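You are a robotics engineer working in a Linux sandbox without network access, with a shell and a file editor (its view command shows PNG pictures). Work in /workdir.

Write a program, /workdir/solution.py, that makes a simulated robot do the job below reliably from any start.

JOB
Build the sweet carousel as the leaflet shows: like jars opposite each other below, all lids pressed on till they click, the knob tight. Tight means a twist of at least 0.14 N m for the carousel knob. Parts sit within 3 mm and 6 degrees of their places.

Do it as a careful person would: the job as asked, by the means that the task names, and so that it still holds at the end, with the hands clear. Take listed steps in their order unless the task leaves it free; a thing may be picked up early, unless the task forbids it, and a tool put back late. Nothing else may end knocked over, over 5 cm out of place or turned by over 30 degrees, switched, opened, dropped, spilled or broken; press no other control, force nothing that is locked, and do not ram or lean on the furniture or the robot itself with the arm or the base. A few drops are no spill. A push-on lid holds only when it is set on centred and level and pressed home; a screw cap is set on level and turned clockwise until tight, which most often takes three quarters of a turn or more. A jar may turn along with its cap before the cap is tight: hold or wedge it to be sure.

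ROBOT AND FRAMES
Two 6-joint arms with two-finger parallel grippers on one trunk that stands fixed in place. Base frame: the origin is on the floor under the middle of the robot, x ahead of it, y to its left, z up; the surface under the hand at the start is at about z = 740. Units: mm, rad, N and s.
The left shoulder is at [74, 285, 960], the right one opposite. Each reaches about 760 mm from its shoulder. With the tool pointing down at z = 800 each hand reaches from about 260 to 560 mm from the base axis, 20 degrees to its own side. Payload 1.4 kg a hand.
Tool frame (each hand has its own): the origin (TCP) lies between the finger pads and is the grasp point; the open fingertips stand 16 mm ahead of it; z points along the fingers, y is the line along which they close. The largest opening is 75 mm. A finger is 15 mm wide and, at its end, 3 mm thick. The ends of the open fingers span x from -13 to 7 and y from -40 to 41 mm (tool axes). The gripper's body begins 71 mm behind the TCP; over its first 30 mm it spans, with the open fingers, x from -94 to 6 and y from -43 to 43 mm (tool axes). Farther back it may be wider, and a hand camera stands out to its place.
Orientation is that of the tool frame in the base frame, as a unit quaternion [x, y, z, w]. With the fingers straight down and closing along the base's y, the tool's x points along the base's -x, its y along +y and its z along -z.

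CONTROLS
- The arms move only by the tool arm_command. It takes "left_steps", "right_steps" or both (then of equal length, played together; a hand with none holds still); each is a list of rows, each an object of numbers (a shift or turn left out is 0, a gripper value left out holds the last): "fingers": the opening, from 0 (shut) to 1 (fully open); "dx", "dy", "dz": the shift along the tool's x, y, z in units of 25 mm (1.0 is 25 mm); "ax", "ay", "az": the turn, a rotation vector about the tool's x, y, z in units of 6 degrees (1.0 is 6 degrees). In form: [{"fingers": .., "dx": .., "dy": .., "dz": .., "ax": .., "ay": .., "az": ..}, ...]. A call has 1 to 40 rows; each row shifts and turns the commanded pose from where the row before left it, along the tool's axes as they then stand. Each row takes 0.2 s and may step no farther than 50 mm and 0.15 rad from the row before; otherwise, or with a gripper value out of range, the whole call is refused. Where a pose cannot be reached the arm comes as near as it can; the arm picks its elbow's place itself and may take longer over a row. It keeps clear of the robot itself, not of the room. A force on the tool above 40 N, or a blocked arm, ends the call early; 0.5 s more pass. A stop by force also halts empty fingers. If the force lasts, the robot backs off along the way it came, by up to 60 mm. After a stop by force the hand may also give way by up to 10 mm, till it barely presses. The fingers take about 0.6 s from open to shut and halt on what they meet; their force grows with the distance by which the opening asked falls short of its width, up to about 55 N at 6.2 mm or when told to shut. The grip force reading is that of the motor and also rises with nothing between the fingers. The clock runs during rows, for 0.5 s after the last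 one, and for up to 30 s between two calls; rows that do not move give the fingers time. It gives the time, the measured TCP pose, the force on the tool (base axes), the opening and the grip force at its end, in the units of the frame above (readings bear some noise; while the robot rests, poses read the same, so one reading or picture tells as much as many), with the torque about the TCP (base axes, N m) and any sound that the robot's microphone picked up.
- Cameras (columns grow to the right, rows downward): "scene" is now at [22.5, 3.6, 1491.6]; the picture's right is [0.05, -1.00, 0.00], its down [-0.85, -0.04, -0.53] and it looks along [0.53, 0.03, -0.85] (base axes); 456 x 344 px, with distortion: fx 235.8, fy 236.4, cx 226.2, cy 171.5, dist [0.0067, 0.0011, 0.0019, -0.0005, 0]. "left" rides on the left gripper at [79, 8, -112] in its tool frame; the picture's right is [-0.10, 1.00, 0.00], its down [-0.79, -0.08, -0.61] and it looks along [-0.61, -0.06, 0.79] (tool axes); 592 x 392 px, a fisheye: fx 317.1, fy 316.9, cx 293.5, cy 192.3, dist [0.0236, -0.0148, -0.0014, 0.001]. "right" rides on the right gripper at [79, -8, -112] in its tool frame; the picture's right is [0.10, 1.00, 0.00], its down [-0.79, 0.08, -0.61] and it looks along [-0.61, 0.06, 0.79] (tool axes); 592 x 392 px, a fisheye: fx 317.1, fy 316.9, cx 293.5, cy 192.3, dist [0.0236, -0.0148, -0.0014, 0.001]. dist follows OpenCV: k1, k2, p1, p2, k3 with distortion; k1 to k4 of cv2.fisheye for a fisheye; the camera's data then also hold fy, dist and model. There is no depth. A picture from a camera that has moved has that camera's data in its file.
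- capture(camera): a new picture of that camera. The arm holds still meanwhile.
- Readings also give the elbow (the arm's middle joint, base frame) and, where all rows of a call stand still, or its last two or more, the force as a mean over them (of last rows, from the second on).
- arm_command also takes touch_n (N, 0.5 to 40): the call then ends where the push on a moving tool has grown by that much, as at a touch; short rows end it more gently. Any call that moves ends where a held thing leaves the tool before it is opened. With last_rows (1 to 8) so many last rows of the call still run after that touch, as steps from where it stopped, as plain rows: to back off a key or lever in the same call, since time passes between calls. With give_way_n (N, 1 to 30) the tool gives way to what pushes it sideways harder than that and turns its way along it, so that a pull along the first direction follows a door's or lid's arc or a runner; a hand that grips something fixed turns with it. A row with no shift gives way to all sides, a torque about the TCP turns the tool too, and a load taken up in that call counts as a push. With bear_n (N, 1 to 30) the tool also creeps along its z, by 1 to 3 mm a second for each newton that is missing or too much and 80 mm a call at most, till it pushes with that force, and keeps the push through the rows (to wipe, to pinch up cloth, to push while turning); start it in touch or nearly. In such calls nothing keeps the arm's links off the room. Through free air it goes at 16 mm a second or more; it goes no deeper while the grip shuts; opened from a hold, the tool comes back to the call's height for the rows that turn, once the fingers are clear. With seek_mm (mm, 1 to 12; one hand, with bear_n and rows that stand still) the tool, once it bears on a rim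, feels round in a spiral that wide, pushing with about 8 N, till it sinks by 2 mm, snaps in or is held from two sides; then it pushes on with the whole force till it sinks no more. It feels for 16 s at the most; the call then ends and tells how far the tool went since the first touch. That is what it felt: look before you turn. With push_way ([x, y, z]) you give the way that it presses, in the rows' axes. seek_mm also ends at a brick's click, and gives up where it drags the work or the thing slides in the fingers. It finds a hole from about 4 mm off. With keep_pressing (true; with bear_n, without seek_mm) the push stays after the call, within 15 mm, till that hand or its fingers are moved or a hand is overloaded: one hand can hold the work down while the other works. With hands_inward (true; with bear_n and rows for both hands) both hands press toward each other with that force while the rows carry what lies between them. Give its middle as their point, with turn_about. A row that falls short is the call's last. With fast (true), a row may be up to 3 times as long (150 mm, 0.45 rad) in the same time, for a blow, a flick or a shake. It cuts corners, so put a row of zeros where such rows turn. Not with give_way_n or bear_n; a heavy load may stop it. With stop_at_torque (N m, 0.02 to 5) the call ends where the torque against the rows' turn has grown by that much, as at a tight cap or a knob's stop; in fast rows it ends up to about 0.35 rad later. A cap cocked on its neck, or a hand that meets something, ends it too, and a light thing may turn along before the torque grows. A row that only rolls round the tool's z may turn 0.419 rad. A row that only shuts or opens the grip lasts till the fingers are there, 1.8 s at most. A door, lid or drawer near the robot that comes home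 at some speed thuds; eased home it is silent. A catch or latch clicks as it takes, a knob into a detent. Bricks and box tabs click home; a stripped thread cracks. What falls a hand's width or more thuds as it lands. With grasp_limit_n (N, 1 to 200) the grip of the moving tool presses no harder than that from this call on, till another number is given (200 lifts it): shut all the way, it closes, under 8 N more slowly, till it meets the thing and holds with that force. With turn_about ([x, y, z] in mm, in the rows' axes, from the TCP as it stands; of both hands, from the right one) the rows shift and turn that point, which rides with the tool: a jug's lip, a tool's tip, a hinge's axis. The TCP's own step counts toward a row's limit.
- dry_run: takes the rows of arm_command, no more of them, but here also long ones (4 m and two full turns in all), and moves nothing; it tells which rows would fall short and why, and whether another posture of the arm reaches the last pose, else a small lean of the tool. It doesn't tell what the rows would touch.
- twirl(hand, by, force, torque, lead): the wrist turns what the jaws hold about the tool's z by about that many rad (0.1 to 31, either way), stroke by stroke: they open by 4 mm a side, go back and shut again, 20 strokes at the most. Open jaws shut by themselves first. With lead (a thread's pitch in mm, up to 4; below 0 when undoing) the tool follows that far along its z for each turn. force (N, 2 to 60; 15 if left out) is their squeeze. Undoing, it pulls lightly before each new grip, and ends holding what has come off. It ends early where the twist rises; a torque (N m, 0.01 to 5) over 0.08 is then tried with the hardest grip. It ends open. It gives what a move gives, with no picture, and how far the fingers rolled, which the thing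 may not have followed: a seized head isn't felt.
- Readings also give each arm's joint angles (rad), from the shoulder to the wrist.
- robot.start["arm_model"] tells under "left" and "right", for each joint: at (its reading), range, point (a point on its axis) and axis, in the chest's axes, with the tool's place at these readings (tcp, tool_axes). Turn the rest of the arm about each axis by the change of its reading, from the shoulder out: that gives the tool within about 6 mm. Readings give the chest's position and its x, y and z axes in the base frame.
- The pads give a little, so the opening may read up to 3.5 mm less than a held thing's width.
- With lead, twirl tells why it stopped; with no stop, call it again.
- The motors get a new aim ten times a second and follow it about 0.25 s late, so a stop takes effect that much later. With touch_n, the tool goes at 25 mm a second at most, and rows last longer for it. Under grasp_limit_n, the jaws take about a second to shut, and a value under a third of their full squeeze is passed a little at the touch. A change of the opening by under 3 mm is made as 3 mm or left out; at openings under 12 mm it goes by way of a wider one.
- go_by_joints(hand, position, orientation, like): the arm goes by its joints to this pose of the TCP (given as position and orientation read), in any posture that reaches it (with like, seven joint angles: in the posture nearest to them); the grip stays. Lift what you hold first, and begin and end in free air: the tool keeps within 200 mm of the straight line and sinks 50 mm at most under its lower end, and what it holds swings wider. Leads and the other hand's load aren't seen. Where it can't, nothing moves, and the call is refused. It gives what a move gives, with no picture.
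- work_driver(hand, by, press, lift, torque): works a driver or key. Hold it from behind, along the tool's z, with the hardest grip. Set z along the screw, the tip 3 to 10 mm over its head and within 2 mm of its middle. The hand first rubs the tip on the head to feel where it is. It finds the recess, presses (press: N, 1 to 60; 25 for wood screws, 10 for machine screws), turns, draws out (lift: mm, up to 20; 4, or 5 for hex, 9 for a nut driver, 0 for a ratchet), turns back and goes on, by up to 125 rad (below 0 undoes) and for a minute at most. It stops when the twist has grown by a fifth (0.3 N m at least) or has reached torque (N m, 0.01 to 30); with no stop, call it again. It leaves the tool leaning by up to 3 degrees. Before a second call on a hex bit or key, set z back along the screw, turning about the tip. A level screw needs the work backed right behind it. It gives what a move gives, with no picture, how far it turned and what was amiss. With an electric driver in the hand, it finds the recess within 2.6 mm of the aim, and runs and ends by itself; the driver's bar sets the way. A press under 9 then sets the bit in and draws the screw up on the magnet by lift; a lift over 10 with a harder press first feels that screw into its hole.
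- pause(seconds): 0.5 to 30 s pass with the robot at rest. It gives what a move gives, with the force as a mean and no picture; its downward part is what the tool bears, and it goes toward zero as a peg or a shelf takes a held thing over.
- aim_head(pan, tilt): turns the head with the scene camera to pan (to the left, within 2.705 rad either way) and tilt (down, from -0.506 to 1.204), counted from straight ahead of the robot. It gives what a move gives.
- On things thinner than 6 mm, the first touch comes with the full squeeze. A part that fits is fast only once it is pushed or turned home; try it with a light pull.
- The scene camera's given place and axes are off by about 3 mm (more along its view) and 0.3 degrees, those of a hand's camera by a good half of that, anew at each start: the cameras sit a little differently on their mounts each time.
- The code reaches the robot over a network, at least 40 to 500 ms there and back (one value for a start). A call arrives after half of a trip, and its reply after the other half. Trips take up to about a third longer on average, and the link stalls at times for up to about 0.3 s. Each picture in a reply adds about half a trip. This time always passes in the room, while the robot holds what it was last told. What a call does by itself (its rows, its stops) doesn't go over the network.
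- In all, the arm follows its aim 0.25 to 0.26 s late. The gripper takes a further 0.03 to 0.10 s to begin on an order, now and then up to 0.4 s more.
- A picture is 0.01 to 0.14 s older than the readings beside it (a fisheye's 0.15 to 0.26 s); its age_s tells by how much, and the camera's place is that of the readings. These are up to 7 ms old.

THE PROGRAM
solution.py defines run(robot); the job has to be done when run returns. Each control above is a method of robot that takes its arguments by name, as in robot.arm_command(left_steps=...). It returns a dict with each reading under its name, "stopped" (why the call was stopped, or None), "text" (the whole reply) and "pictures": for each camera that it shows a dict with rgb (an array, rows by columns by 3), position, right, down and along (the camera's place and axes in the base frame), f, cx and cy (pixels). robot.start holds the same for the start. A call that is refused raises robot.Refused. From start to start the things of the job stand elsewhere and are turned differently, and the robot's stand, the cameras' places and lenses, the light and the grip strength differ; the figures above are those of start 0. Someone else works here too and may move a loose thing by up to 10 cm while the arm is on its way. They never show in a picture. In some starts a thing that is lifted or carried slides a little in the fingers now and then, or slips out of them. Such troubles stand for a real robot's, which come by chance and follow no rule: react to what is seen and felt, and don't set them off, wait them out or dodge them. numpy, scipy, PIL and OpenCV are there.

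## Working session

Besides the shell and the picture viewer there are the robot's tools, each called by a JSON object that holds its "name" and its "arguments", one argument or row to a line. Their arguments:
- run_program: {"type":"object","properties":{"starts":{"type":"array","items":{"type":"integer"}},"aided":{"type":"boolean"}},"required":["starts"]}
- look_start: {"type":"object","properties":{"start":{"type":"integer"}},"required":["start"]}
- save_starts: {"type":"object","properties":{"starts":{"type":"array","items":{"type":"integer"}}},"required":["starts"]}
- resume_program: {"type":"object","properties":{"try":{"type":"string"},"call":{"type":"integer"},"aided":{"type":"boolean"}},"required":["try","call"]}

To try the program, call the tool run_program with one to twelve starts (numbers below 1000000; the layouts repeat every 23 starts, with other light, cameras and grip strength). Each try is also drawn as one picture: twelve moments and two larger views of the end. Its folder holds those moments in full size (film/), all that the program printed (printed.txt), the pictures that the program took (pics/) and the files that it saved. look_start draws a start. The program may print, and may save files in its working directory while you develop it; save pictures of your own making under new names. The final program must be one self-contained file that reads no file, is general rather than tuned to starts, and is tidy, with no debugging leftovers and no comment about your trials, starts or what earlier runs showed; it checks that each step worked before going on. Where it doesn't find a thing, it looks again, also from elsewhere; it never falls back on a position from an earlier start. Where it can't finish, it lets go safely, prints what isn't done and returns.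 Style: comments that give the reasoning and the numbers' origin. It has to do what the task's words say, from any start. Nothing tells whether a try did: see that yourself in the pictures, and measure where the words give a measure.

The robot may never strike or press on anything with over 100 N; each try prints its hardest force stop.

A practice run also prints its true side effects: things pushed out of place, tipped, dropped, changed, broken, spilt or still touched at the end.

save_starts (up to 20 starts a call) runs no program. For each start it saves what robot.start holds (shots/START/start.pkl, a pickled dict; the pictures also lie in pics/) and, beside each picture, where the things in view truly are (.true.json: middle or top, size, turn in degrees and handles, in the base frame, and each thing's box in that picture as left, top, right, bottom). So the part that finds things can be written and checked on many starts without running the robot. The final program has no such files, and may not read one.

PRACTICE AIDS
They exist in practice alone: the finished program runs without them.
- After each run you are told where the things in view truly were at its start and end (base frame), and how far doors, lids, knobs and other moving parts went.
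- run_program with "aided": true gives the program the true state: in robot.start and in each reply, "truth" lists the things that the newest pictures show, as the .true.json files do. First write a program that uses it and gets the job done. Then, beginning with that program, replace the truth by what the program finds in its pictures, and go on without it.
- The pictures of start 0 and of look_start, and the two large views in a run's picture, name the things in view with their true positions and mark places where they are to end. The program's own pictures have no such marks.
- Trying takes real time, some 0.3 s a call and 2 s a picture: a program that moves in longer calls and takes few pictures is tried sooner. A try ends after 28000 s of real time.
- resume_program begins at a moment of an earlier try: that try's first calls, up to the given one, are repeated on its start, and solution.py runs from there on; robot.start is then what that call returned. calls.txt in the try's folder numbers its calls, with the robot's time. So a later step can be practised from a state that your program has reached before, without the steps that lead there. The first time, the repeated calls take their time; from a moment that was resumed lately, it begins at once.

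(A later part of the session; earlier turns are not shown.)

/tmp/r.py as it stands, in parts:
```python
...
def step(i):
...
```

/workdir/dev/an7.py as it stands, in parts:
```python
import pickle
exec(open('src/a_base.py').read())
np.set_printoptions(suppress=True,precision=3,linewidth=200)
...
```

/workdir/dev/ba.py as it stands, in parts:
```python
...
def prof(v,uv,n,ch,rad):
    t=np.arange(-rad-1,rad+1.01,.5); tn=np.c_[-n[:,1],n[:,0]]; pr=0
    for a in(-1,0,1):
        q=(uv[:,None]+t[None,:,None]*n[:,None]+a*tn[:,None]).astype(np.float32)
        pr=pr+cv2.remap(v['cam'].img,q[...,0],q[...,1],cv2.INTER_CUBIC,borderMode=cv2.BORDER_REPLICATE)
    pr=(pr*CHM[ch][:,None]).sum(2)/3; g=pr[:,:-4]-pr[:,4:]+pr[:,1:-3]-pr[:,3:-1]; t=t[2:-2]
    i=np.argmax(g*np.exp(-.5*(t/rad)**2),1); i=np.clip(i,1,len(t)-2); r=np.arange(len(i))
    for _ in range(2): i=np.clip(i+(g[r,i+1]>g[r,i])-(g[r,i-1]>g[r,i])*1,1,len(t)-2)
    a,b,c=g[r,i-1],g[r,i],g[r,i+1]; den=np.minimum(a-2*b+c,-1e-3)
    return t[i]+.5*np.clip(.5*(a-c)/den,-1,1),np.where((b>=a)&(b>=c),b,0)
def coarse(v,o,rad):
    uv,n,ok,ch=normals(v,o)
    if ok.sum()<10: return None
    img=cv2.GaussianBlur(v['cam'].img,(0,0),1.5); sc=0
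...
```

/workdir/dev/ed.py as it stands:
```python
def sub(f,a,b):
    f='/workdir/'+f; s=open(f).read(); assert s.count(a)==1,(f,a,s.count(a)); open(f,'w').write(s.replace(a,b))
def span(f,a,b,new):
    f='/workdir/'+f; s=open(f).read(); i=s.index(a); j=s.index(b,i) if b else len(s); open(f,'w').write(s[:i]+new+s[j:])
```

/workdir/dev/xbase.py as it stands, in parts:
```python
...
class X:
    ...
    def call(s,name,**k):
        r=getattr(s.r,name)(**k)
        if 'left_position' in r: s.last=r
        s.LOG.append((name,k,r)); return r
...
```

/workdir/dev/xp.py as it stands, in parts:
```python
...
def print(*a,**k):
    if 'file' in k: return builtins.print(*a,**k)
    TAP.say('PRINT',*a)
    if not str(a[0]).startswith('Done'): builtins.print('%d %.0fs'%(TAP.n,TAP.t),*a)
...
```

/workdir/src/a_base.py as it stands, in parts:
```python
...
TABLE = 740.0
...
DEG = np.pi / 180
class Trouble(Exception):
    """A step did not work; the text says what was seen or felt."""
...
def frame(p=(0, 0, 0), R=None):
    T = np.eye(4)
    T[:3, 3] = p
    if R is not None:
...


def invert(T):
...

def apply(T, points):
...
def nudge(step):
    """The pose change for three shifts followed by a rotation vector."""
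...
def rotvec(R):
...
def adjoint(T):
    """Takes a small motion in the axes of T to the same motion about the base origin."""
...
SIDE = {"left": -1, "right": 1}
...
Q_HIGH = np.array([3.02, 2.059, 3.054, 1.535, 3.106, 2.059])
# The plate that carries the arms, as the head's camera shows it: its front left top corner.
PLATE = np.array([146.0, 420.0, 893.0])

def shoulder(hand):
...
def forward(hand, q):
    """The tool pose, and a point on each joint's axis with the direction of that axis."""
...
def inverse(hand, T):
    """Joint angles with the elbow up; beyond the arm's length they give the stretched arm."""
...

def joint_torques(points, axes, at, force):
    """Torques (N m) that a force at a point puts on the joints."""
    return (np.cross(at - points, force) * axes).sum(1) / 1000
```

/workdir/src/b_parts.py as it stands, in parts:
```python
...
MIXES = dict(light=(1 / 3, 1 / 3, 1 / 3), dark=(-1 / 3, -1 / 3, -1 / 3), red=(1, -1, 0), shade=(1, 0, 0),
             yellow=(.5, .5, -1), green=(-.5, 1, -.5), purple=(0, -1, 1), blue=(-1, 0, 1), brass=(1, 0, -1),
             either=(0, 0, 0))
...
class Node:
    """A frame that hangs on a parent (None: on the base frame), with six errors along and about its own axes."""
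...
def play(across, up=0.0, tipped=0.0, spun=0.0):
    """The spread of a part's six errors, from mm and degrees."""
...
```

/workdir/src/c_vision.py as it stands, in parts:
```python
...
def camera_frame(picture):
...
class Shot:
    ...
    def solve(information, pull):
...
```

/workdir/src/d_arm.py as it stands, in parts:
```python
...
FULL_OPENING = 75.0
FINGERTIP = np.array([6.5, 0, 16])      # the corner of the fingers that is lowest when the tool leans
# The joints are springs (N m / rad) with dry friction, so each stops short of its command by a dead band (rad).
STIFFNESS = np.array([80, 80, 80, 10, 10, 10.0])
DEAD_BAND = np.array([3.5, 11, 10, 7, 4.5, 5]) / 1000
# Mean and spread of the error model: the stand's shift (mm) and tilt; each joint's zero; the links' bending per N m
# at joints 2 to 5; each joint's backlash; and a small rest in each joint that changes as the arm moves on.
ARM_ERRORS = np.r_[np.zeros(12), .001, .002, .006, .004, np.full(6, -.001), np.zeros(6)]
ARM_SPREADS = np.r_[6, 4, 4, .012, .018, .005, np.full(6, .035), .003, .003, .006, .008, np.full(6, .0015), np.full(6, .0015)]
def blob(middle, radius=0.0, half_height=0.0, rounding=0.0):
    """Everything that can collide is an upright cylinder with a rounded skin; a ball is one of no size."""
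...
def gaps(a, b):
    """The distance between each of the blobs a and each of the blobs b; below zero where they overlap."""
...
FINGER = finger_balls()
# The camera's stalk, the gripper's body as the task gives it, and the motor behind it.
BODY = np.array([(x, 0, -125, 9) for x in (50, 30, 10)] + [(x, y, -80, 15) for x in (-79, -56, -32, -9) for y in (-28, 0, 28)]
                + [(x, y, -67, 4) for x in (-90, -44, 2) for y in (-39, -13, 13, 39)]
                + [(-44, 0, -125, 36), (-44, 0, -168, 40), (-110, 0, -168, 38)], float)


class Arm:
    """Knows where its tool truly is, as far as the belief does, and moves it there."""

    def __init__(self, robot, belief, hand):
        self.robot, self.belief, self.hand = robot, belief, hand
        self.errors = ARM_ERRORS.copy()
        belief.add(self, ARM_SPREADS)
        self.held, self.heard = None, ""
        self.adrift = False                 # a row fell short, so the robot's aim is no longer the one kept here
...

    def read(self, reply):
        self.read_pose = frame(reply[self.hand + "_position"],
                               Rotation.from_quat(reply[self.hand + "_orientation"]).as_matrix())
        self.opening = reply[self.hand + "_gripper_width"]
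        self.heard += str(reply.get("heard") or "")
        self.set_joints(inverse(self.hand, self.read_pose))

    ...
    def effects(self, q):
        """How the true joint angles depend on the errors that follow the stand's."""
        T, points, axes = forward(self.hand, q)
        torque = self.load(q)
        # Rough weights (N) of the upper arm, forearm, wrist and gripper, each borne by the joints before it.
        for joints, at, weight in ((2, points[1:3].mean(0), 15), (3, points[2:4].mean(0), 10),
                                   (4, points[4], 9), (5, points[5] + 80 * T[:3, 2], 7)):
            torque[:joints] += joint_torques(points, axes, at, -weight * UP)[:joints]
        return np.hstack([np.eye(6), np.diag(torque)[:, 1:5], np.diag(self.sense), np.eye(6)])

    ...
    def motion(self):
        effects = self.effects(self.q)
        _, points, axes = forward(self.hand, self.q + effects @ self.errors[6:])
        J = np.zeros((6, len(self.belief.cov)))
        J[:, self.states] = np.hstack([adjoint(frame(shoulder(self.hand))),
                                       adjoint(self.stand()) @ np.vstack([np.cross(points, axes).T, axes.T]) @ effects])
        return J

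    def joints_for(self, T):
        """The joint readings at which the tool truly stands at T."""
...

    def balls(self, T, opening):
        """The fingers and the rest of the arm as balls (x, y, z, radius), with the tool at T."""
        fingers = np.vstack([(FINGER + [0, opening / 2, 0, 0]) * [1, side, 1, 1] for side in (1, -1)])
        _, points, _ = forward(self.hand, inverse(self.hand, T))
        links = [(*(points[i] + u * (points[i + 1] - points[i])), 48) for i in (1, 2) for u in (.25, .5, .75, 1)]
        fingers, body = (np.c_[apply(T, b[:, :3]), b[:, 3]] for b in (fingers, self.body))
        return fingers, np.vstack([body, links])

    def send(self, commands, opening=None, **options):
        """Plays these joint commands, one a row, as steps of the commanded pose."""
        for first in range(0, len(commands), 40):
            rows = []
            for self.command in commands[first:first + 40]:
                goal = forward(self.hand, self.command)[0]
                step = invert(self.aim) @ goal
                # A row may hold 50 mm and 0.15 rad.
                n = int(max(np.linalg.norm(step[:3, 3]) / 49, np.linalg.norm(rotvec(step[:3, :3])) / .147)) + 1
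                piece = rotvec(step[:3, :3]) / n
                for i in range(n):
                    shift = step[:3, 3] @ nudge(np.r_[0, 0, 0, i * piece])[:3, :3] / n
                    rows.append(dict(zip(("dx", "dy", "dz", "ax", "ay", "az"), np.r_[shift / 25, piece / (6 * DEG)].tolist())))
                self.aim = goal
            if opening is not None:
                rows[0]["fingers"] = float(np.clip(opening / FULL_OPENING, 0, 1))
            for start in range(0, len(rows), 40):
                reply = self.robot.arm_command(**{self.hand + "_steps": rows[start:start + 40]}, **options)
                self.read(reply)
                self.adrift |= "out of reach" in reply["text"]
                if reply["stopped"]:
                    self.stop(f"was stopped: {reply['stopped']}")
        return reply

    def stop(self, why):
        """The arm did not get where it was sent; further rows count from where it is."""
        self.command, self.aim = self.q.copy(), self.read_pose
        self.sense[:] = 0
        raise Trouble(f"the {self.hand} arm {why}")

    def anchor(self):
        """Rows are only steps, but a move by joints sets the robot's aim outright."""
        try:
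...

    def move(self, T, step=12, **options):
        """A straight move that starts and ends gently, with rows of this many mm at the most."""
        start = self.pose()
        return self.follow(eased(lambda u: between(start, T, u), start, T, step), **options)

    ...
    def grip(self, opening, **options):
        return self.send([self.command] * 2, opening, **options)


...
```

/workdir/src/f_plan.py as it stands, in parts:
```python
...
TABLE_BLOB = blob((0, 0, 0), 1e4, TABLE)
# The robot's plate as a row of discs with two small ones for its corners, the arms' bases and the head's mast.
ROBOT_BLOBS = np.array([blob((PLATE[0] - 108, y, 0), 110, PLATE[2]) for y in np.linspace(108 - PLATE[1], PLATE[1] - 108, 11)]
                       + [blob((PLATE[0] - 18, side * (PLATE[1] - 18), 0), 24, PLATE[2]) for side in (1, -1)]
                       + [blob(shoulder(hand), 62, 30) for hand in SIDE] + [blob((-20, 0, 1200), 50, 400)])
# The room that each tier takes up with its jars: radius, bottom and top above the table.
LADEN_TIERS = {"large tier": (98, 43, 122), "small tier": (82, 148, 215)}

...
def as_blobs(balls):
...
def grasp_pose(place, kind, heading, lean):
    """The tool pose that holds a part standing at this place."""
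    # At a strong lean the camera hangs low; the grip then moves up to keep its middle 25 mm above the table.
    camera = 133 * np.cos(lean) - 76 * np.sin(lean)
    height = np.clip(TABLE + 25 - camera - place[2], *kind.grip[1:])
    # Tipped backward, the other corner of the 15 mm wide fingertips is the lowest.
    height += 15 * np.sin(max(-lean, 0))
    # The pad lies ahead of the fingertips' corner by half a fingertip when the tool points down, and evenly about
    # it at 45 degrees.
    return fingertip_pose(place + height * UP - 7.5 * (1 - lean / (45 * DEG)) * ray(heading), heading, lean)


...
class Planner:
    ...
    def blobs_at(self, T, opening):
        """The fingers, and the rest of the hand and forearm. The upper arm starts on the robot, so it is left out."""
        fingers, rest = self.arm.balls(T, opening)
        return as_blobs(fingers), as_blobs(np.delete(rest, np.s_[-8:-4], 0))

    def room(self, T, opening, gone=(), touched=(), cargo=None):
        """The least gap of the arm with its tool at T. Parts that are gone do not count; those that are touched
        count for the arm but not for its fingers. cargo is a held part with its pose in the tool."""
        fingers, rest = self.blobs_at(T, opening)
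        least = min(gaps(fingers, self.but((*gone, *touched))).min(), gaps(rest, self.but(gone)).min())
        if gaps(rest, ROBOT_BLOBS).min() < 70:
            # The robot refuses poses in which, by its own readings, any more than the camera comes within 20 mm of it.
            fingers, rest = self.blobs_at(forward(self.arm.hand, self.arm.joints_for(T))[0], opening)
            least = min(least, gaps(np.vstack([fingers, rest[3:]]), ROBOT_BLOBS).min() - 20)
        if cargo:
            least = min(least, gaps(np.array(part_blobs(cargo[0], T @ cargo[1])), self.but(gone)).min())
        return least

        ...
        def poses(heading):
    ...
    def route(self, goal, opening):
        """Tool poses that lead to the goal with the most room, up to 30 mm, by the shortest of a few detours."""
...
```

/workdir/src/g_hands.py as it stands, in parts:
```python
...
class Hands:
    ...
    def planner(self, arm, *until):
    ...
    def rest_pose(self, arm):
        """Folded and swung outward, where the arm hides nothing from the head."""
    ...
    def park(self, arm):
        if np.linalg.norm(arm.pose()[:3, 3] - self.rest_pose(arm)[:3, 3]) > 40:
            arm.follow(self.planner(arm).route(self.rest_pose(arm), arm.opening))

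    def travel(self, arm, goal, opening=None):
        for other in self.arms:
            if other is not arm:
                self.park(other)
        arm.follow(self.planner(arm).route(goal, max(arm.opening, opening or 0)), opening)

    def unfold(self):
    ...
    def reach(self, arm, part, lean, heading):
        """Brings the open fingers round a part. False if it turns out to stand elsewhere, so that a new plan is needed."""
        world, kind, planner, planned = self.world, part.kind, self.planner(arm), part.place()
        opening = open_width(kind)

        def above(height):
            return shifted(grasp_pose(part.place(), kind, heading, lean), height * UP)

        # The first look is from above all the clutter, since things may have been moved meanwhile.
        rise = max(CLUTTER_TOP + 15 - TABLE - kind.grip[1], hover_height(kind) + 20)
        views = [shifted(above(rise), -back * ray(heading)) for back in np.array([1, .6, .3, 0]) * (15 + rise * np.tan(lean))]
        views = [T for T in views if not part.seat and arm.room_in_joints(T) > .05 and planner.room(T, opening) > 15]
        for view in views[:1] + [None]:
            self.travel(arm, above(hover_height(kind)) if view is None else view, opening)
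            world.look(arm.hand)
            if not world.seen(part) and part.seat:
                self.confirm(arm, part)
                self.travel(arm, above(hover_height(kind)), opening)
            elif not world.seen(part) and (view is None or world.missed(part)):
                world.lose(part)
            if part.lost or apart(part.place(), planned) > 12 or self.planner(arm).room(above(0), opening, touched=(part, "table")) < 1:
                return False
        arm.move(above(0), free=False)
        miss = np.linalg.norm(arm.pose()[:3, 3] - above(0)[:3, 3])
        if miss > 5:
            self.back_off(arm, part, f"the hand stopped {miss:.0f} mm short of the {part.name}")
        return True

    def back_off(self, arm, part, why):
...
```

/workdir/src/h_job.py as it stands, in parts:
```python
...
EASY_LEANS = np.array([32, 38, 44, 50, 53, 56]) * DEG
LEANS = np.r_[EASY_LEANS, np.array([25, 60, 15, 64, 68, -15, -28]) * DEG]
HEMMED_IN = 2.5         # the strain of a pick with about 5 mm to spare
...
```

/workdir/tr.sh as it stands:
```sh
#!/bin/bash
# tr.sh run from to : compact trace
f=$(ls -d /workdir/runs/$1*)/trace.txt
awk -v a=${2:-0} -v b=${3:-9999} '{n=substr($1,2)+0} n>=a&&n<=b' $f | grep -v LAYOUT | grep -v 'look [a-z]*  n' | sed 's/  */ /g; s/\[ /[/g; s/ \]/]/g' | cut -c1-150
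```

```bash
cd /workdir; cat > /tmp/kf.py <<'E'
import pickle,glob,sys
exec(''.join(open(f).read() for f in sorted(glob.glob('/workdir/src/*.py'))))
np.set_printoptions(suppress=True,precision=1,linewidth=200)
def load(run):
    L=pickle.load(open(f'/workdir/runs/{run}/log.pkl','rb')); ev={h:[] for h in SIDE}
    pose=lambda r,h: frame(r[h+'_position'],Rotation.from_quat(r[h+'_orientation']).as_matrix())
    aim={h:pose(L[0][2],h) for h in SIDE}; sense={h:np.zeros(6) for h in SIDE}
    for i,(n,k,r) in enumerate(L):
        if n=='arm_command':
            h='left' if 'left_steps' in k else 'right'; q=inverse(h,aim[h]); rows=k[h+'_steps']
            for row in rows:
                aim[h]=aim[h]@nudge(np.r_[[row.get(c,0)*25 for c in('dx','dy','dz')],[row.get(c,0)*6*DEG for c in('ax','ay','az')]])
                q2=inverse(h,aim[h]); sense[h]=np.clip(sense[h]+(q2-q)/(2*DEAD_BAND+.003)*2,-1,1); q=q2
            T=pose(r,h)
            if r['stopped']: aim[h]=T; ev[h].append((i,'stop')); continue
            if 'out of reach' in r['text']: ev[h].append((i,'oor'))
            nxt=L[i+1][0] if i+1<len(L) else ''
            free=r[h+'_gripper_force']<5 and r[h+'_gripper_width']>20 and 3<len(rows)<40 and (nxt=='capture' or len(rows)>12)
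            ev[h].append((i,'move',len(rows),free,aim[h].copy(),inverse(h,T),sense[h].copy()))
        elif n=='go_by_joints':
            h=k['hand']; aim[h]=frame(k['position'],Rotation.from_quat(k['orientation']).as_matrix()); ev[h].append((i,'gbj',aim[h][:3,3]-pose(r,h)[:3,3]))
    return ev
def kf(h,ev,R,qt,qr,qb,show=False):
    P=np.diag(np.r_[np.zeros(6),np.full(6,.004),DEAD_BAND*.4]**2); G=np.eye(4); b=np.zeros(6); d=DEAD_BAND.copy(); res=[]; add=np.r_[[1]*3,[.004]*3]**2; ll=0
    for e in ev:
        if e[1] in('oor','gbj','stop'):
            add=add+np.r_[[8]*3,[.04]*3]**2
            if e[1]!='oor': G=np.eye(4)
            if show: print(e)
            continue
        i,_,n,free,aim,q,s=e; A=adjoint(aim); P[:6,:6]+=A@np.diag(add+n*np.r_[[qt]*3,[qr]*3]**2)@A.T; add=0
        if not free: continue
        P[6:12,6:12]+=qb**2*np.eye(6)
        y=inverse(h,G@aim)-q-b-d*s; _,p,a=forward(h,q); J=np.vstack([np.cross(p,a).T,a.T])
        H=np.hstack([-np.linalg.inv(J),np.eye(6),np.diag(s)]); S=H@P@H.T+np.diag(R**2); K=P@H.T@np.linalg.inv(S); c=K@y; P=P-K@H@P
        ll+=min(y@np.linalg.solve(S,y),30)+np.linalg.slogdet(S)[1]
        G=nudge(c[:6])@G; b+=c[6:12]; d+=c[12:]; res.append(np.r_[y*1000,(adjoint(invert(frame(aim[:3,3])))@J@y)[:3]])
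        if show and len(res)%8==0: print(i,'G',(G@aim-aim)[:3,3],rotvec(G[:3,:3])*1000,'b',b*1000,'d',d*1000)
    return np.array(res),ll
EV=[(h,ev[h]) for run in('028_start1','028_start4','028_start6','028_start7','028_start3') for ev in [load(run)] for h in SIDE]
pickle.dump(EV,open('/tmp/EV.pkl','wb'))
R=np.array([3,5,6,7,4,4])/1000
for qt,qr,qb in((.001,1e-6,.001),(.02,1e-4,.001),(.04,1e-4,.001),(.04,1e-5,.001),(.04,1e-5,.0003),(.08,1e-5,.0003),(.02,1e-5,.0003),(.04,2e-4,.0003)):
    o=[kf(h,ev,R,qt,qr,qb) for h,ev in EV]; r=np.vstack([x[0] for x in o]); print(qt,qr,qb,len(r),'%.0f'%sum(x[1] for x in o),1.48*np.median(abs(r),0))
kf(*EV[2],R,.04,1e-5,.0003,True); kf(*EV[3],R,.04,1e-5,.0003,True)
E
OMP_NUM_THREADS=1 python /tmp/kf.py
```

```text
0.001 1e-06 0.001 543 -31093 [2.5 5.9 7.  6.7 4.  3.7 1.1 0.9 1.4]
0.02 0.0001 0.001 543 -31563 [2.3 5.5 6.1 6.5 3.9 3.7 1.  0.9 1.5]
0.04 0.0001 0.001 543 -31570 [2.4 5.4 6.2 6.6 3.9 3.7 0.9 0.9 1.5]
0.04 1e-05 0.001 543 -31586 [2.4 5.5 6.2 6.5 3.8 3.7 1.  0.8 1.4]
0.04 1e-05 0.0003 543 -31791 [2.3 5.3 6.  6.5 3.8 3.6 1.  0.9 1.4]
0.08 1e-05 0.0003 543 -31727 [2.6 5.5 6.4 6.7 3.8 3.7 1.  0.9 1.4]
0.02 1e-05 0.0003 543 -31671 [2.4 5.5 6.3 6.4 3.9 3.5 1.  0.9 1.5]
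0.04 0.0002 0.0003 543 -31678 [2.4 5.3 6.2 6.9 3.8 3.8 0.9 0.8 1.5]
30 G [-0.4  0.7 -0.7] [1.2 0.  0.4] b [ 1.7  3.1 -2.9 -1.1  0.9 -1.1] d [3.7 5.5 7.8 7.3 5.2 4.8]
96 G [ 0.1  1.4 -1.1] [ 1.9  2.1 -0. ] b [ 0.9  3.4 -3.7 -0.2  2.3 -1.7] d [3.6 8.7 7.2 9.4 5.2 4.4]
302 G [ 0.3  0.6 -1.2] [ 2.   2.5 -0.1] b [ 0.4  2.1 -3.6 -0.3  1.9 -0.8] d [3.5 9.5 7.7 8.7 4.8 4.1]
353 G [ 0.   1.2 -1.7] [ 2.7  2.2 -0.3] b [-0.3  1.9 -3.3 -0.1  1.5 -1.3] d [3.4 9.5 7.6 8.4 4.7 4. ]
380 G [-0.7  2.2 -1. ] [ 2.4  2.8 -0.4] b [-1.   2.7 -3.1 -1.   2.9 -0.5] d [3.2 9.7 7.5 7.9 5.2 4.2]
405 G [-0.7  3.9 -0.6] [ 2.4  2.8 -0.5] b [-1.8  3.1 -3.2 -1.2  3.6  0.3] d [3.1 9.7 7.5 7.9 5.3 4.3]
444 G [-2.1  5.1  0.4] [ 1.6  3.2 -0.6] b [-2.4  2.5 -3.2 -0.6  2.  -1.1] d [ 2.9 10.   7.5  7.5  5.4  4.4]
497 G [-1.5  4.1  0.4] [ 2.3  3.1 -0.5] b [-1.   2.9 -2.9 -1.   1.  -0.5] d [ 2.9 10.4  8.1  7.8  5.8  4.5]
537 G [-0.7  2.5  0.8] [ 2.4  2.9 -0.5] b [-0.6  1.4 -2.6 -1.   0.1 -0.3] d [ 2.8 10.3  8.   7.8  6.   4.5]
622 G [-0.8  3.6  3.4] [ 2.7  2.8 -0.5] b [-0.3  0.2 -2.3 -0.4 -0.5  0.8] d [ 3.  10.1  7.6  7.6  6.3  4.8]
93 G [-0.1 -0.4 -0.5] [-0.4  1.4  0. ] b [ 0.8  1.5 -0.5  0.3  2.   1.5] d [2.9 8.1 5.3 7.2 2.7 4. ]
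170 G [ 0.3 -0.3 -1.4] [-1.   0.9  0.2] b [ 0.6  0.3  0.2 -1.6  1.9  0.4] d [3.1 9.7 4.9 8.  2.9 3.9]
(215, 'oor')
(216, 'gbj', array([-0.7,  0.8,  1.6]))
231 G [-2.  -1.1  0.2] [ 1.2 -4.4  5.5] b [ 1.2 -0.2 -1.  -0.9  1.2  0.6] d [ 3.1 10.2  4.8  7.9  4.   3.8]
425 G [ 0.3  1.3 -0. ] [-1.1 -1.4  0.8] b [ 0.9  0.9 -1.7 -1.8  1.4 -0.6] d [ 2.9 10.6  5.2  6.9  4.2  3.3]
548 G [-0.3 -0.2 -0.6] [-0.6 -0.4  0.6] b [ 1.2  1.2 -1.  -2.6  1.7 -0.6] d [ 2.8 10.3  5.2  7.1  3.8  3.1]
```

```bash
cd /workdir; ./tr.sh 028_start1 306 345; grep TEXT runs/028_start1/trace.txt | cut -c1-220; ./tr.sh 028_start1 498 512; for s in 1 4 6 7; do grep stroke runs/028_start$s/trace.txt | awk '{printf "%s ", $4}'; grep stroke runs/028_start$s/trace.txt | tail -1 | awk '{print $NF}'; done
```

```text
[312 719s] TEXT right hand out of reach, approached as far as the arm can: row 4 (row 4: the arm would meet the robot's body; short by 5.0 mm and 0.0 
[315 726s] look right kk0:0.0/1 n 1
[316 726s] look scene wl2:0.5/0 n 10
[316 726s] inspect [-4.4 -1.2 35.1] sd 0.75 tilt 0.6 err[2.5 0.5 0.1] t1 err[3.8 0.6 0.5] t0
[316 726s] lower [-4.4 -1.2 35.1] hd 0 q3 1.21
[317 728s] PRINT Once more, as the knob doesn't show in the hand.
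[319 730s] look right kk0:0.0/1 n 1
[320 730s] look scene wl2:0.5/0 n 10
[320 730s] inspect [-0.8 1.1 35.5] sd 0.74 tilt 0.2 err[3. 0.6 -0.5] t0 err[3.8 0.6 0.5] t0
[320 730s] lower [-0.8 1.1 35.5] hd 0 q3 1.21
[321 732s] PRINT Once more, as the knob doesn't show in the hand.
[323 734s] look right kk0:0.5/0 n 2
[323 734s] inspect [0.2 -1. 34.7] sd 0.55 tilt 0.3 err[3. 0.6 -0.3] t0 err[3.8 0.6 0.5] t0
[325 736s] look right kk0:0.6/0 n 2
[325 736s] inspect [-2. -2.3 7.8] sd 0.51 tilt 0.9 err[3. 0.5 -0.2] t1 err[3.8 0.6 0.5] t0
[332 747s] in [-0.1 0.2 -0.5]
[332 747s] lower [-0. 0. -0.5] hd 0 q3 1.38
[332 747s] start_thread right seat[459 8 957]
[336 756s] fitted kk0 [0.1 0. -0.3] tilt 0.9 share 0.70 err[3.6 0. -0.3] t0
[339 772s] look left kk0:0.5/1 n 2
[342 783s] stroke 0.08 [-0.4 -1.2 0.6] z 216.6
[345 797s] stroke 0.02 [0. 2. -0.1] z 216.2
[159 367s]   TEXT heard: snap
[185 420s]   TEXT heard: snap
[237 552s]   TEXT heard: snap
[255 606s]   TEXT heard: snap
[312 719s]   TEXT right hand out of reach, approached as far as the arm can: row 4 (row 4: the arm would meet the robot's body; short by 5.0 mm and 0.0 rad)
[498 1274s]   TEXT heard: snap
[505 1295s]   TEXT right hand out of reach, approached as far as the arm can: row 3 (row 3: the arm would meet the robot's body; short by 11.0 mm and 0.0 rad)
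[554 1402s]   TEXT heard: snap
[573 1458s]   TEXT heard: snap
[498 1274s] TEXT heard: snap
[498 1274s] push 23 [-2. 1. -4.9] [0.4 -1.3 19.1]
[499 1276s] push 0 [4.6 -2.6 5.8] [4.7 -3.2 1.]
[501 1277s] spin st0 -1
[501 1277s] look left wl1:0.5/0 n 9
[501 1277s] fitted bl2 [-0.5 -0.4 -0.9] tilt 0.9 share 1.00 err[2. 1.7 1.5] t0
[501 1277s] bring right bl0[306 -276 740] 32 seat[469 -44 941]
[501 1277s] reach right bl0[306 -276 740] 32 28
[505 1295s] TEXT right hand out of reach, approached as far as the arm can: row 3 (row 3: the arm would meet the robot's body; short by 11.0 mm and 0.
[505 1295s] PRINT Trying again, as the right arm can't reach that far.
[505 1295s] bring right bl0[306 -276 740] 38 seat[469 -45 941]
[505 1295s] reach right bl0[306 -276 740] 38 47
0.08 0.02 0.05 0.06 0.05 0.05 0.03 0.01 0.06 0.05 0.00 0.08 -0.01 0.02 0.05 0.06 0.03 0.31 0.28 209.5
0.05 0.06 0.01 0.09 0.05 0.08 0.04 0.05 0.05 0.07 0.05 0.04 0.05 0.06 0.10 0.03 0.01 0.21 0.26 0.28 209.4
0.03 0.06 0.05 0.04 0.03 0.02 0.04 0.06 0.07 0.03 0.06 0.04 0.08 0.04 0.05 0.01 0.04 0.07 0.03 0.08 0.05 0.37 0.36 210.0
0.03 0.03 0.01 0.05 0.02 0.01 0.01 0.07 0.04 0.02 0.01 0.06 0.08 0.05 0.00 0.03 -0.01 0.37 0.40 209.2
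```

```bash
cd /workdir; python - <<'E'
import cv2,numpy as np,pickle
L=pickle.load(open('runs/028_start1/log.pkl','rb'))
o=[]
for n in (315,323,325):
    im=cv2.imread(f'runs/028_start1/o{n}.jpg'); raw=cv2.resize(np.asarray(L[n][2]['pictures']['right']['rgb'])[::-1,::-1,::-1].astype(np.uint8),None,fx=1.5,fy=1.5,interpolation=cv2.INTER_CUBIC)
    o.append(np.vstack([cv2.resize(i[130:430,300:600],None,fx=1.5,fy=1.5) for i in (im,raw)]))
cv2.imwrite('v/a.png',np.hstack(o))
E
```

```text
(no output)
```

View /workdir/v/a.png

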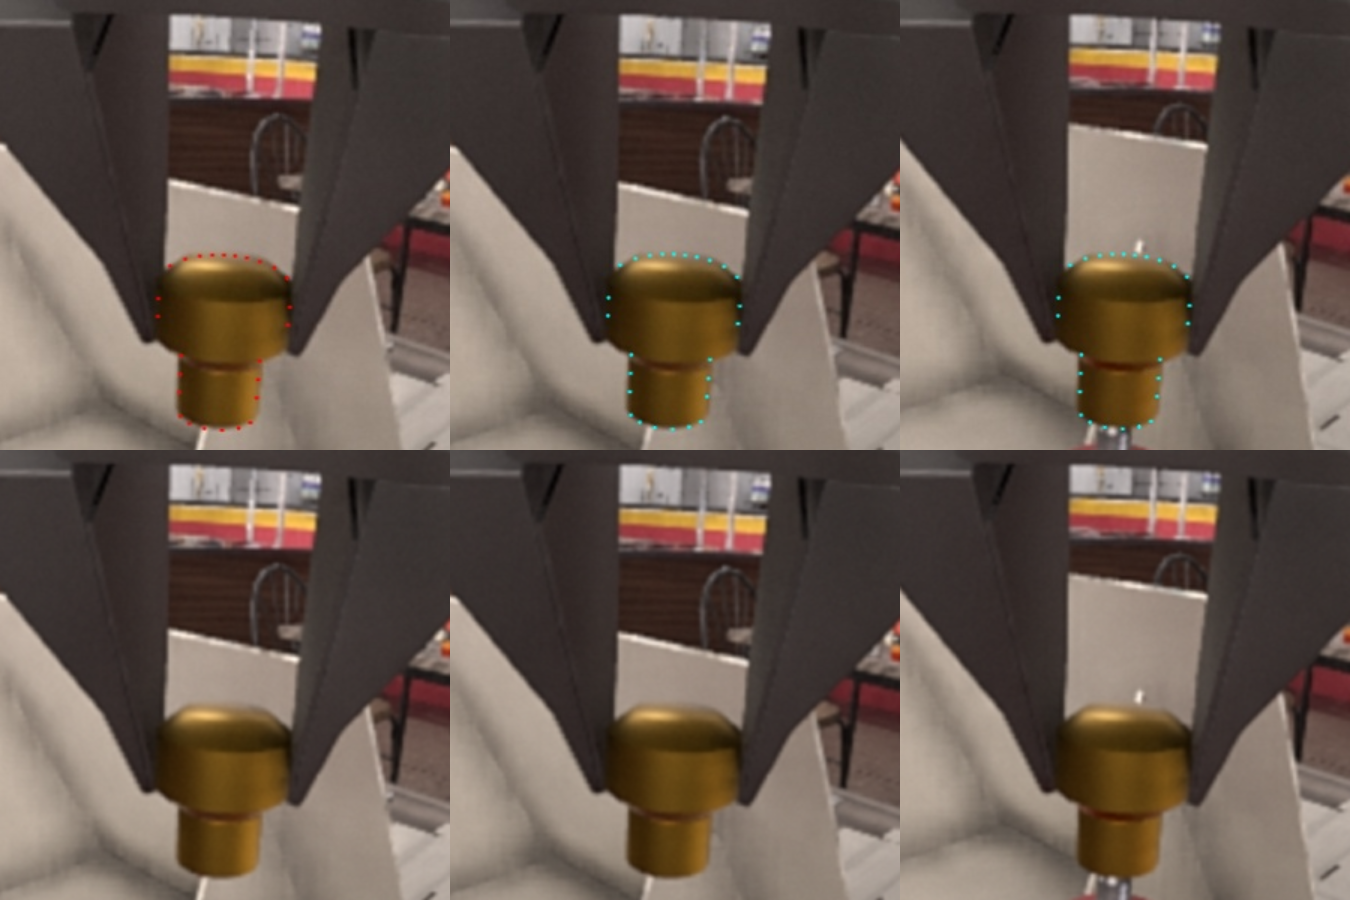

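```bash
cd /workdir; ls dev; ls shots | tr '\n' ' '; for f in dev/det*.py dev/find*.py; do [ -f $f ] && { echo "## $f"; cat $f | head -40; }; done
```

```text
an1.py
an2.py
an3.py
an4.py
an5.py
an6.py
an7.py
ba.py
ed.py
kinfit.py
lay.py
layouts.pkl
mock.py
replay.py
replay0.py
t1.py
t10.py
t11.py
t12.py
t2.py
t3.py
t4.py
t5.py
t6.py
t7.py
t8.py
t9.py
t_servo.py
tap.py
vis0.py
x1.py
x2.py
x3.py
xbase.py
xp.py
0 1 10 11 12 13 14 15 16 17 18 19 2 20 21 22 3 4 5 6 7 8 9 
```

```bash
cd /workdir; cat dev/vis0.py; cat > /tmp/e7.py <<'E'
from ed import *
sub('src/a_base.py','''# The plate that carries the arms, as the head's camera shows it: its front left top corner.
PLATE = np.array([146.0, 420.0, 893.0])''','''# The front left top corner of the plate that carries the arms, measured in pictures and with dry runs.
PLATE = np.array([155.0, 445.0, 850.0])''')
sub('src/b_parts.py','brass=(1, 0, -1)','brass=(.2, .6, -1.1)')
sub('src/d_arm.py','''# The camera's stalk, the gripper's body as the task gives it, and the motor behind it.''','''# The camera's stalk, the gripper's body as the task gives it, and the wrist behind it.''')
sub('src/d_arm.py','(-44, 0, -168, 40), (-110, 0, -168, 38)], float)','(-44, 0, -168, 40)], float)')
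span('src/d_arm.py','class Arm:','    def read(self','''class Drive:
    """How to command an arm so that its joints come to rest where they should. Rows are only steps from the robot's
    own aim, which can't be read and creeps a little with each call. A Kalman filter follows that aim, each joint's
    dead band and a passing offset of each joint, from where moves in free air end."""

    def __init__(self, hand, pose):
        self.hand, self.aim = hand, pose
        self.offset, self.dead_band = np.zeros(6), DEAD_BAND.copy()
        self.sense = np.zeros(6)    # which way each joint last moved, from -1 to 1
        self.cov = np.diag(np.r_[np.zeros(12), .3 * DEAD_BAND] ** 2)
        self.doubt(.5)

    def doubt(self, shift, turned=None):
        """The aim may have moved by so many mm, and have turned by 5 mrad for each unless the angle is given."""
        spread = adjoint(self.aim) * np.repeat([shift, shift / 200 if turned is None else turned], 3)
        self.cov[:6, :6] += spread @ spread.T

    def command(self, q, torque):
        return q + self.offset + self.dead_band * self.sense - torque / STIFFNESS

    def learn(self, q, torque):
        """The arm has come to rest in free air, with these joint readings and this load on the joints."""
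        fade = np.repeat([1, .85, 1], 6)
        self.offset *= .85
        self.cov = self.cov * np.outer(fade, fade) + np.diag(np.repeat([0, .0015, 0], 6) ** 2)
        T, points, axes = forward(self.hand, self.command(q, torque))
        off, rates = T @ invert(self.aim), joint_motions(points, axes)
        mapping = np.hstack([np.eye(6), -rates, -rates * self.sense])
        noise = rates * SCATTER ** 2 @ rates.T + np.diag(play(.1, .1) ** 2)
        gain = self.cov @ mapping.T @ np.linalg.inv(mapping @ self.cov @ mapping.T + noise)
        change = gain @ np.r_[off[:3, 3], rotvec(off[:3, :3])]
        self.cov -= gain @ mapping @ self.cov
        self.aim = nudge(change[:6]) @ self.aim
        self.offset += change[6:12]
        self.dead_band = np.clip(self.dead_band + change[12:], 0, 2 * DEAD_BAND)

    def rows_to(self, goal):
        """The rows that take the aim to this pose; each may hold 50 mm and 0.15 rad."""
        step, self.aim = invert(self.aim) @ goal, goal
        n = int(max(np.linalg.norm(step[:3, 3]) / 49, np.linalg.norm(rotvec(step[:3, :3])) / .147)) + 1
        piece = rotvec(step[:3, :3]) / n
        shifts = [step[:3, 3] @ nudge(np.r_[0, 0, 0, i * piece])[:3, :3] / n for i in range(n)]
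        return [dict(zip(("dx", "dy", "dz", "ax", "ay", "az"), np.r_[shift / 25, piece / (6 * DEG)].tolist())) for shift in shifts]


class Arm:
    """Knows where its tool truly is, as far as the belief does, and moves it there."""

    def __init__(self, robot, belief, hand):
        self.robot, self.belief, self.hand = robot, belief, hand
        self.errors = ARM_ERRORS.copy()
        belief.add(self, ARM_SPREADS)
        self.held, self.heard, self.q = None, "", None
        self.read(robot.start)
        self.drive = Drive(hand, self.read_pose)
        self.mount = invert(self.read_pose) @ camera_frame(robot.start["pictures"][hand])
        self.camera = Node(belief, self, self.mount, play(1.6, 2, .2, .2))
        self.body = np.vstack([[*apply(self.mount, [0, 0, -9]), 19], BODY])

''')
sub('src/d_arm.py','''# The joints are springs (N m / rad) with dry friction, so each stops short of its command by a dead band (rad).
STIFFNESS = np.array([80, 80, 80, 10, 10, 10.0])
DEAD_BAND = np.array([3.5, 11, 10, 7, 4.5, 5]) / 1000
''','''# The joints are springs (N m / rad) with dry friction, so each stops short of its command by a dead band, give or
# take a scatter (rad). All three were fitted to the readings of moves and pushes.
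STIFFNESS = np.array([80, 80, 80, 10, 10, 10.0])
DEAD_BAND = np.array([3.3, 10.5, 8, 7.5, 4.5, 4.5]) / 1000
SCATTER = np.array([2.5, 5, 5.5, 6.5, 4, 4]) / 1000
''')
sub('src/d_arm.py','np.diag(self.sense), np.eye(6)])','np.diag(self.drive.sense), np.eye(6)])')
sub('src/d_arm.py','np.vstack([np.cross(points, axes).T, axes.T]) @ effects','joint_motions(points, axes) @ effects')
sub('src/a_base.py','def joint_torques(','''def joint_motions(points, axes):
    """How each joint moves the tool, as a motion about the base origin."""
    return np.vstack([np.cross(points, axes).T, axes.T])


def joint_torques(''')
span('src/d_arm.py','    def balls(self','    def move(self','''    def balls(self, T, opening):
        """The fingers and the rest of the arm as balls (x, y, z, radius), with the tool at T. The camera comes first
        in the rest, the upper arm's four balls last."""
        fingers = np.vstack([(FINGER + [0, opening / 2, 0, 0]) * [1, side, 1, 1] for side in (1, -1)])
        _, points, axes = forward(self.hand, inverse(self.hand, T))
        # The fifth joint's motor and its bracket stand out from the wrist, on the side away from the camera.
        out = -SIDE[self.hand] * axes[4]
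        links = [(*(points[4] + 66 * out), 38), (*(points[3:5].mean(0) + 45 * out), 38)]
        links += [(*(points[i] + u * (points[i + 1] - points[i])), 48) for i in (2, 1) for u in (.25, .5, .75, 1)]
        fingers, body = (np.c_[apply(T, b[:, :3]), b[:, 3]] for b in (fingers, self.body))
        return fingers, np.vstack([body, links])

    def send(self, aims, opening=None, **options):
        """Plays these commanded poses, at least a row for each; 40 rows fit into a call."""
        drive, rows = self.drive, []
        for aim in aims:
            rows += drive.rows_to(aim)
        if opening is not None:
            rows[0]["fingers"] = float(np.clip(opening / FULL_OPENING, 0, 1))
        for first in range(0, len(rows), 40):
            reply = self.robot.arm_command(**{self.hand + "_steps": rows[first:first + 40]}, **options)
            self.read(reply)
            drive.doubt(.2, 0)
            if "out of reach" in reply["text"]:
                drive.doubt(15)
            if reply["stopped"]:
                # After a stop the robot aims at where it stands.
                drive.aim, drive.sense = self.read_pose, np.zeros(6)
                drive.doubt(3)
                raise Trouble(f"the {self.hand} arm was stopped: {reply['stopped']}")
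        return reply

    def follow(self, poses, opening=None, free=True, push=0.0, rest=1):
        """Moves through these true tool poses, pushing down with so many newtons (one figure, or one for each pose).
        Each joint is commanded ahead by its dead band and by its give under the load. free: it ends in free air."""
        # A row that only moves the fingers lasts till they are there.
        drive, before = self.drive, self.q
        aims = [] if opening is None else [drive.aim]
        for T, newtons in zip(poses, np.broadcast_to(push, len(poses))):
            q = self.joints_for(T)
            drive.sense, before = np.clip(drive.sense + (q - before) / .003, -1, 1), q
            aims.append(forward(self.hand, drive.command(q, self.load(q, newtons)))[0])
        reply = self.send(aims + aims[-1:] * rest, opening)
        if free and self.short_of(poses[-1]) > 10 and "out of reach" not in reply["text"]:
            # Either the aim was lost or something is in the way; both call for starting from where the hand is.
            drive.doubt(15)
        if free:
            drive.learn(self.q, self.load(self.q))
        return reply

    def short_of(self, T):
        return np.linalg.norm(self.pose()[:3, 3] - T[:3, 3])

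''')
sub('src/d_arm.py','return self.send([self.command] * 2, opening, **options)','return self.send([self.drive.aim] * 2, opening, **options)')
sub('src/d_arm.py','''        if free and self.short_of(poses[-1]) > 10 and "out of reach" not in reply["text"]:
''','''        if free and self.short_of(poses[-1]) > 8:
''')
span('src/f_plan.py','# The robot\'s plate as a row','# The room that each','''# The robot's plate as a row of discs with two small ones for its corners, the arms' bases and the head's mast.
ROBOT_BLOBS = np.array([blob((PLATE[0] - 108, y, 0), 110, PLATE[2]) for y in np.linspace(108 - PLATE[1], PLATE[1] - 108, 13)]
                       + [blob((PLATE[0] - 18, side * (PLATE[1] - 18), 0), 24, PLATE[2]) for side in (1, -1)]
                       + [blob(shoulder(hand) + [0, y, -100], 58, 45) for hand in SIDE for y in (-45, 45)]
                       + [blob(shoulder(hand), 66, 45) for hand in SIDE] + [blob((-20, 0, 1200), 50, 400)])
''')
sub('src/f_plan.py','as_blobs(np.delete(rest, np.s_[-8:-4], 0))','as_blobs(rest[:-4])')
sub('src/f_plan.py','''            # The robot refuses poses in which, by its own readings, any more than the camera comes within 20 mm of it.
            fingers, rest = self.blobs_at(forward(self.arm.hand, self.arm.joints_for(T))[0], opening)
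            least = min(least, gaps(np.vstack([fingers, rest[3:]]), ROBOT_BLOBS).min() - 20)
''','''            # The robot refuses poses in which, by its own readings, the hand comes within about 12 mm of it.
            as_read = self.blobs_at(forward(self.arm.hand, self.arm.joints_for(T))[0], opening)
            least = min(least, gaps(np.vstack(as_read), ROBOT_BLOBS).min() - 12)
''')
sub('src/f_plan.py','''camera = 133 * np.cos(lean) - 76 * np.sin(lean)
    height = np.clip(TABLE + 25 - camera''','''camera = 135 * np.cos(lean) - 78 * np.sin(lean)
    height = np.clip(TABLE + 25 - camera''')
sub('src/g_hands.py','''        miss = np.linalg.norm(arm.pose()[:3, 3] - above(0)[:3, 3])
        if miss > 5:
            self.back_off(arm, part, f"the hand stopped {miss:.0f} mm short of the {part.name}")
''','''        if arm.short_of(above(0)) > 5.5:
            self.back_off(arm, part, f"the hand stopped short of the {part.name}")
''')
sub('src/g_hands.py','''        if np.linalg.norm(arm.pose()[:3, 3] - self.rest_pose(arm)[:3, 3]) > 40:''','''        if arm.short_of(self.rest_pose(arm)) > 40:''')
sub('src/g_hands.py','''        arm.follow(self.planner(arm).route(goal, max(arm.opening, opening or 0)), opening)
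''','''        for _ in range(2):
            arm.follow(self.planner(arm).route(goal, max(arm.opening, opening or 0)), opening)
            if arm.short_of(goal) < 8:
                return
        raise Trouble(f"the {arm.hand} arm doesn't get where it is sent")
''')
sub('src/h_job.py','[25, 60, 15, 64, 68, -15, -28]','[25, 60, 15, 64, 68, 0, -15]')
E
PYTHONPATH=dev python /tmp/e7.py; grep -n "\.command\b\|\.aim\b\|\.sense\|adrift\|\.bias" src/*.py | grep -v "^src/d_arm"
```

```text
import sys; sys.path.insert(0,'/workdir/dev')
from xbase import *
class Cam:
    def __init__(s,d):
        s.d=d; s.p=np.array(d['position'],float); R=np.array([d['right'],d['down'],d['along']],float).T
        u,_,v=np.linalg.svd(R); s.R=u@v
        s.f=np.array([d['f'],d['fy']]); s.c=np.array([d['cx'],d['cy']]); s.k=np.array(d['dist']); s.fish=d['model']=='fisheye'
        s.img=d['rgb'].astype(np.float32)
    def pc(s,X):
        if s.fish:
            r=np.hypot(X[...,0],X[...,1])+1e-9; t=np.arctan2(r,X[...,2]); t2=t*t; k=s.k
            return X[...,:2]*(t*(1+t2*(k[0]+t2*(k[1]+t2*(k[2]+t2*k[3]))))/r)[...,None]*s.f+s.c
        x=X[...,0]/X[...,2]; y=X[...,1]/X[...,2]; r2=x*x+y*y; k=s.k; g=1+r2*(k[0]+r2*(k[1]+r2*k[4]))
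        return np.stack([x*g+2*k[2]*x*y+k[3]*(r2+2*x*x),y*g+k[2]*(r2+2*y*y)+2*k[3]*x*y],-1)*s.f+s.c
    def proj(s,P): return s.pc((np.asarray(P,float)-s.p)@s.R)
    def rayc(s,uv):
        m=(np.asarray(uv,float)-s.c)/s.f
        if s.fish:
            rd=np.linalg.norm(m,axis=-1)+1e-9; t=rd.copy(); k=s.k
            for i in range(8): t2=t*t; t=rd/(1+t2*(k[0]+t2*(k[1]+t2*(k[2]+t2*k[3]))))
            return np.concatenate([m*(np.sin(t)/rd)[...,None],np.cos(t)[...,None]],-1)
        X=np.concatenate([m,np.ones(m.shape[:-1]+(1,))],-1)
        for i in range(6): X[...,:2]+=m-(s.pc(X)-s.c)/s.f
        return X/np.linalg.norm(X,axis=-1,keepdims=True)
    def ray(s,uv): return s.rayc(uv)@s.R.T
    def hit(s,uv,z):
        d=s.ray(uv); return s.p+d*((z-s.p[2])/d[...,2])[...,None]
def load(run):
    L=pickle.load(open(run+'/log.pkl','rb')); out=[]; last=None; prev=None
    for i,(n,k,r) in enumerate(L):
        if 'left_position' in r: prev=last; last=r
        if n in('capture','start'):
            for c,d in r['pictures'].items(): out.append(dict(i=i,name=c,cam=Cam(d),read=last,prev=prev,truth=r.get('truth')))
    return out
if __name__=='__main__':
    V=load('runs/005_start0'); ims=[]
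    for v in V:
        if v['i'] in (4,6,8,22,44,49,55,63,69):
            c=v['cam']; im=c.d['rgb'][...,::-1].copy()
            for t in v['truth']:
                a=np.linspace(0,6.3,40); P=np.array(t['centre'])+np.c_[np.cos(a),np.sin(a),0*a]*t['size'][0]/2; P[:,2]=t['foot_top_z'][1] if t['size'][0]<100 else 748
                cv2.polylines(im,[(c.proj(P)*16).astype(np.int32)],False,(255,255,0),1,cv2.LINE_AA,4)
            ims.append(cv2.resize(im,(592,392)))
    cv2.imwrite('v/a.png',np.vstack([np.hstack(ims[i:i+3]) for i in (0,3,6)]))
```

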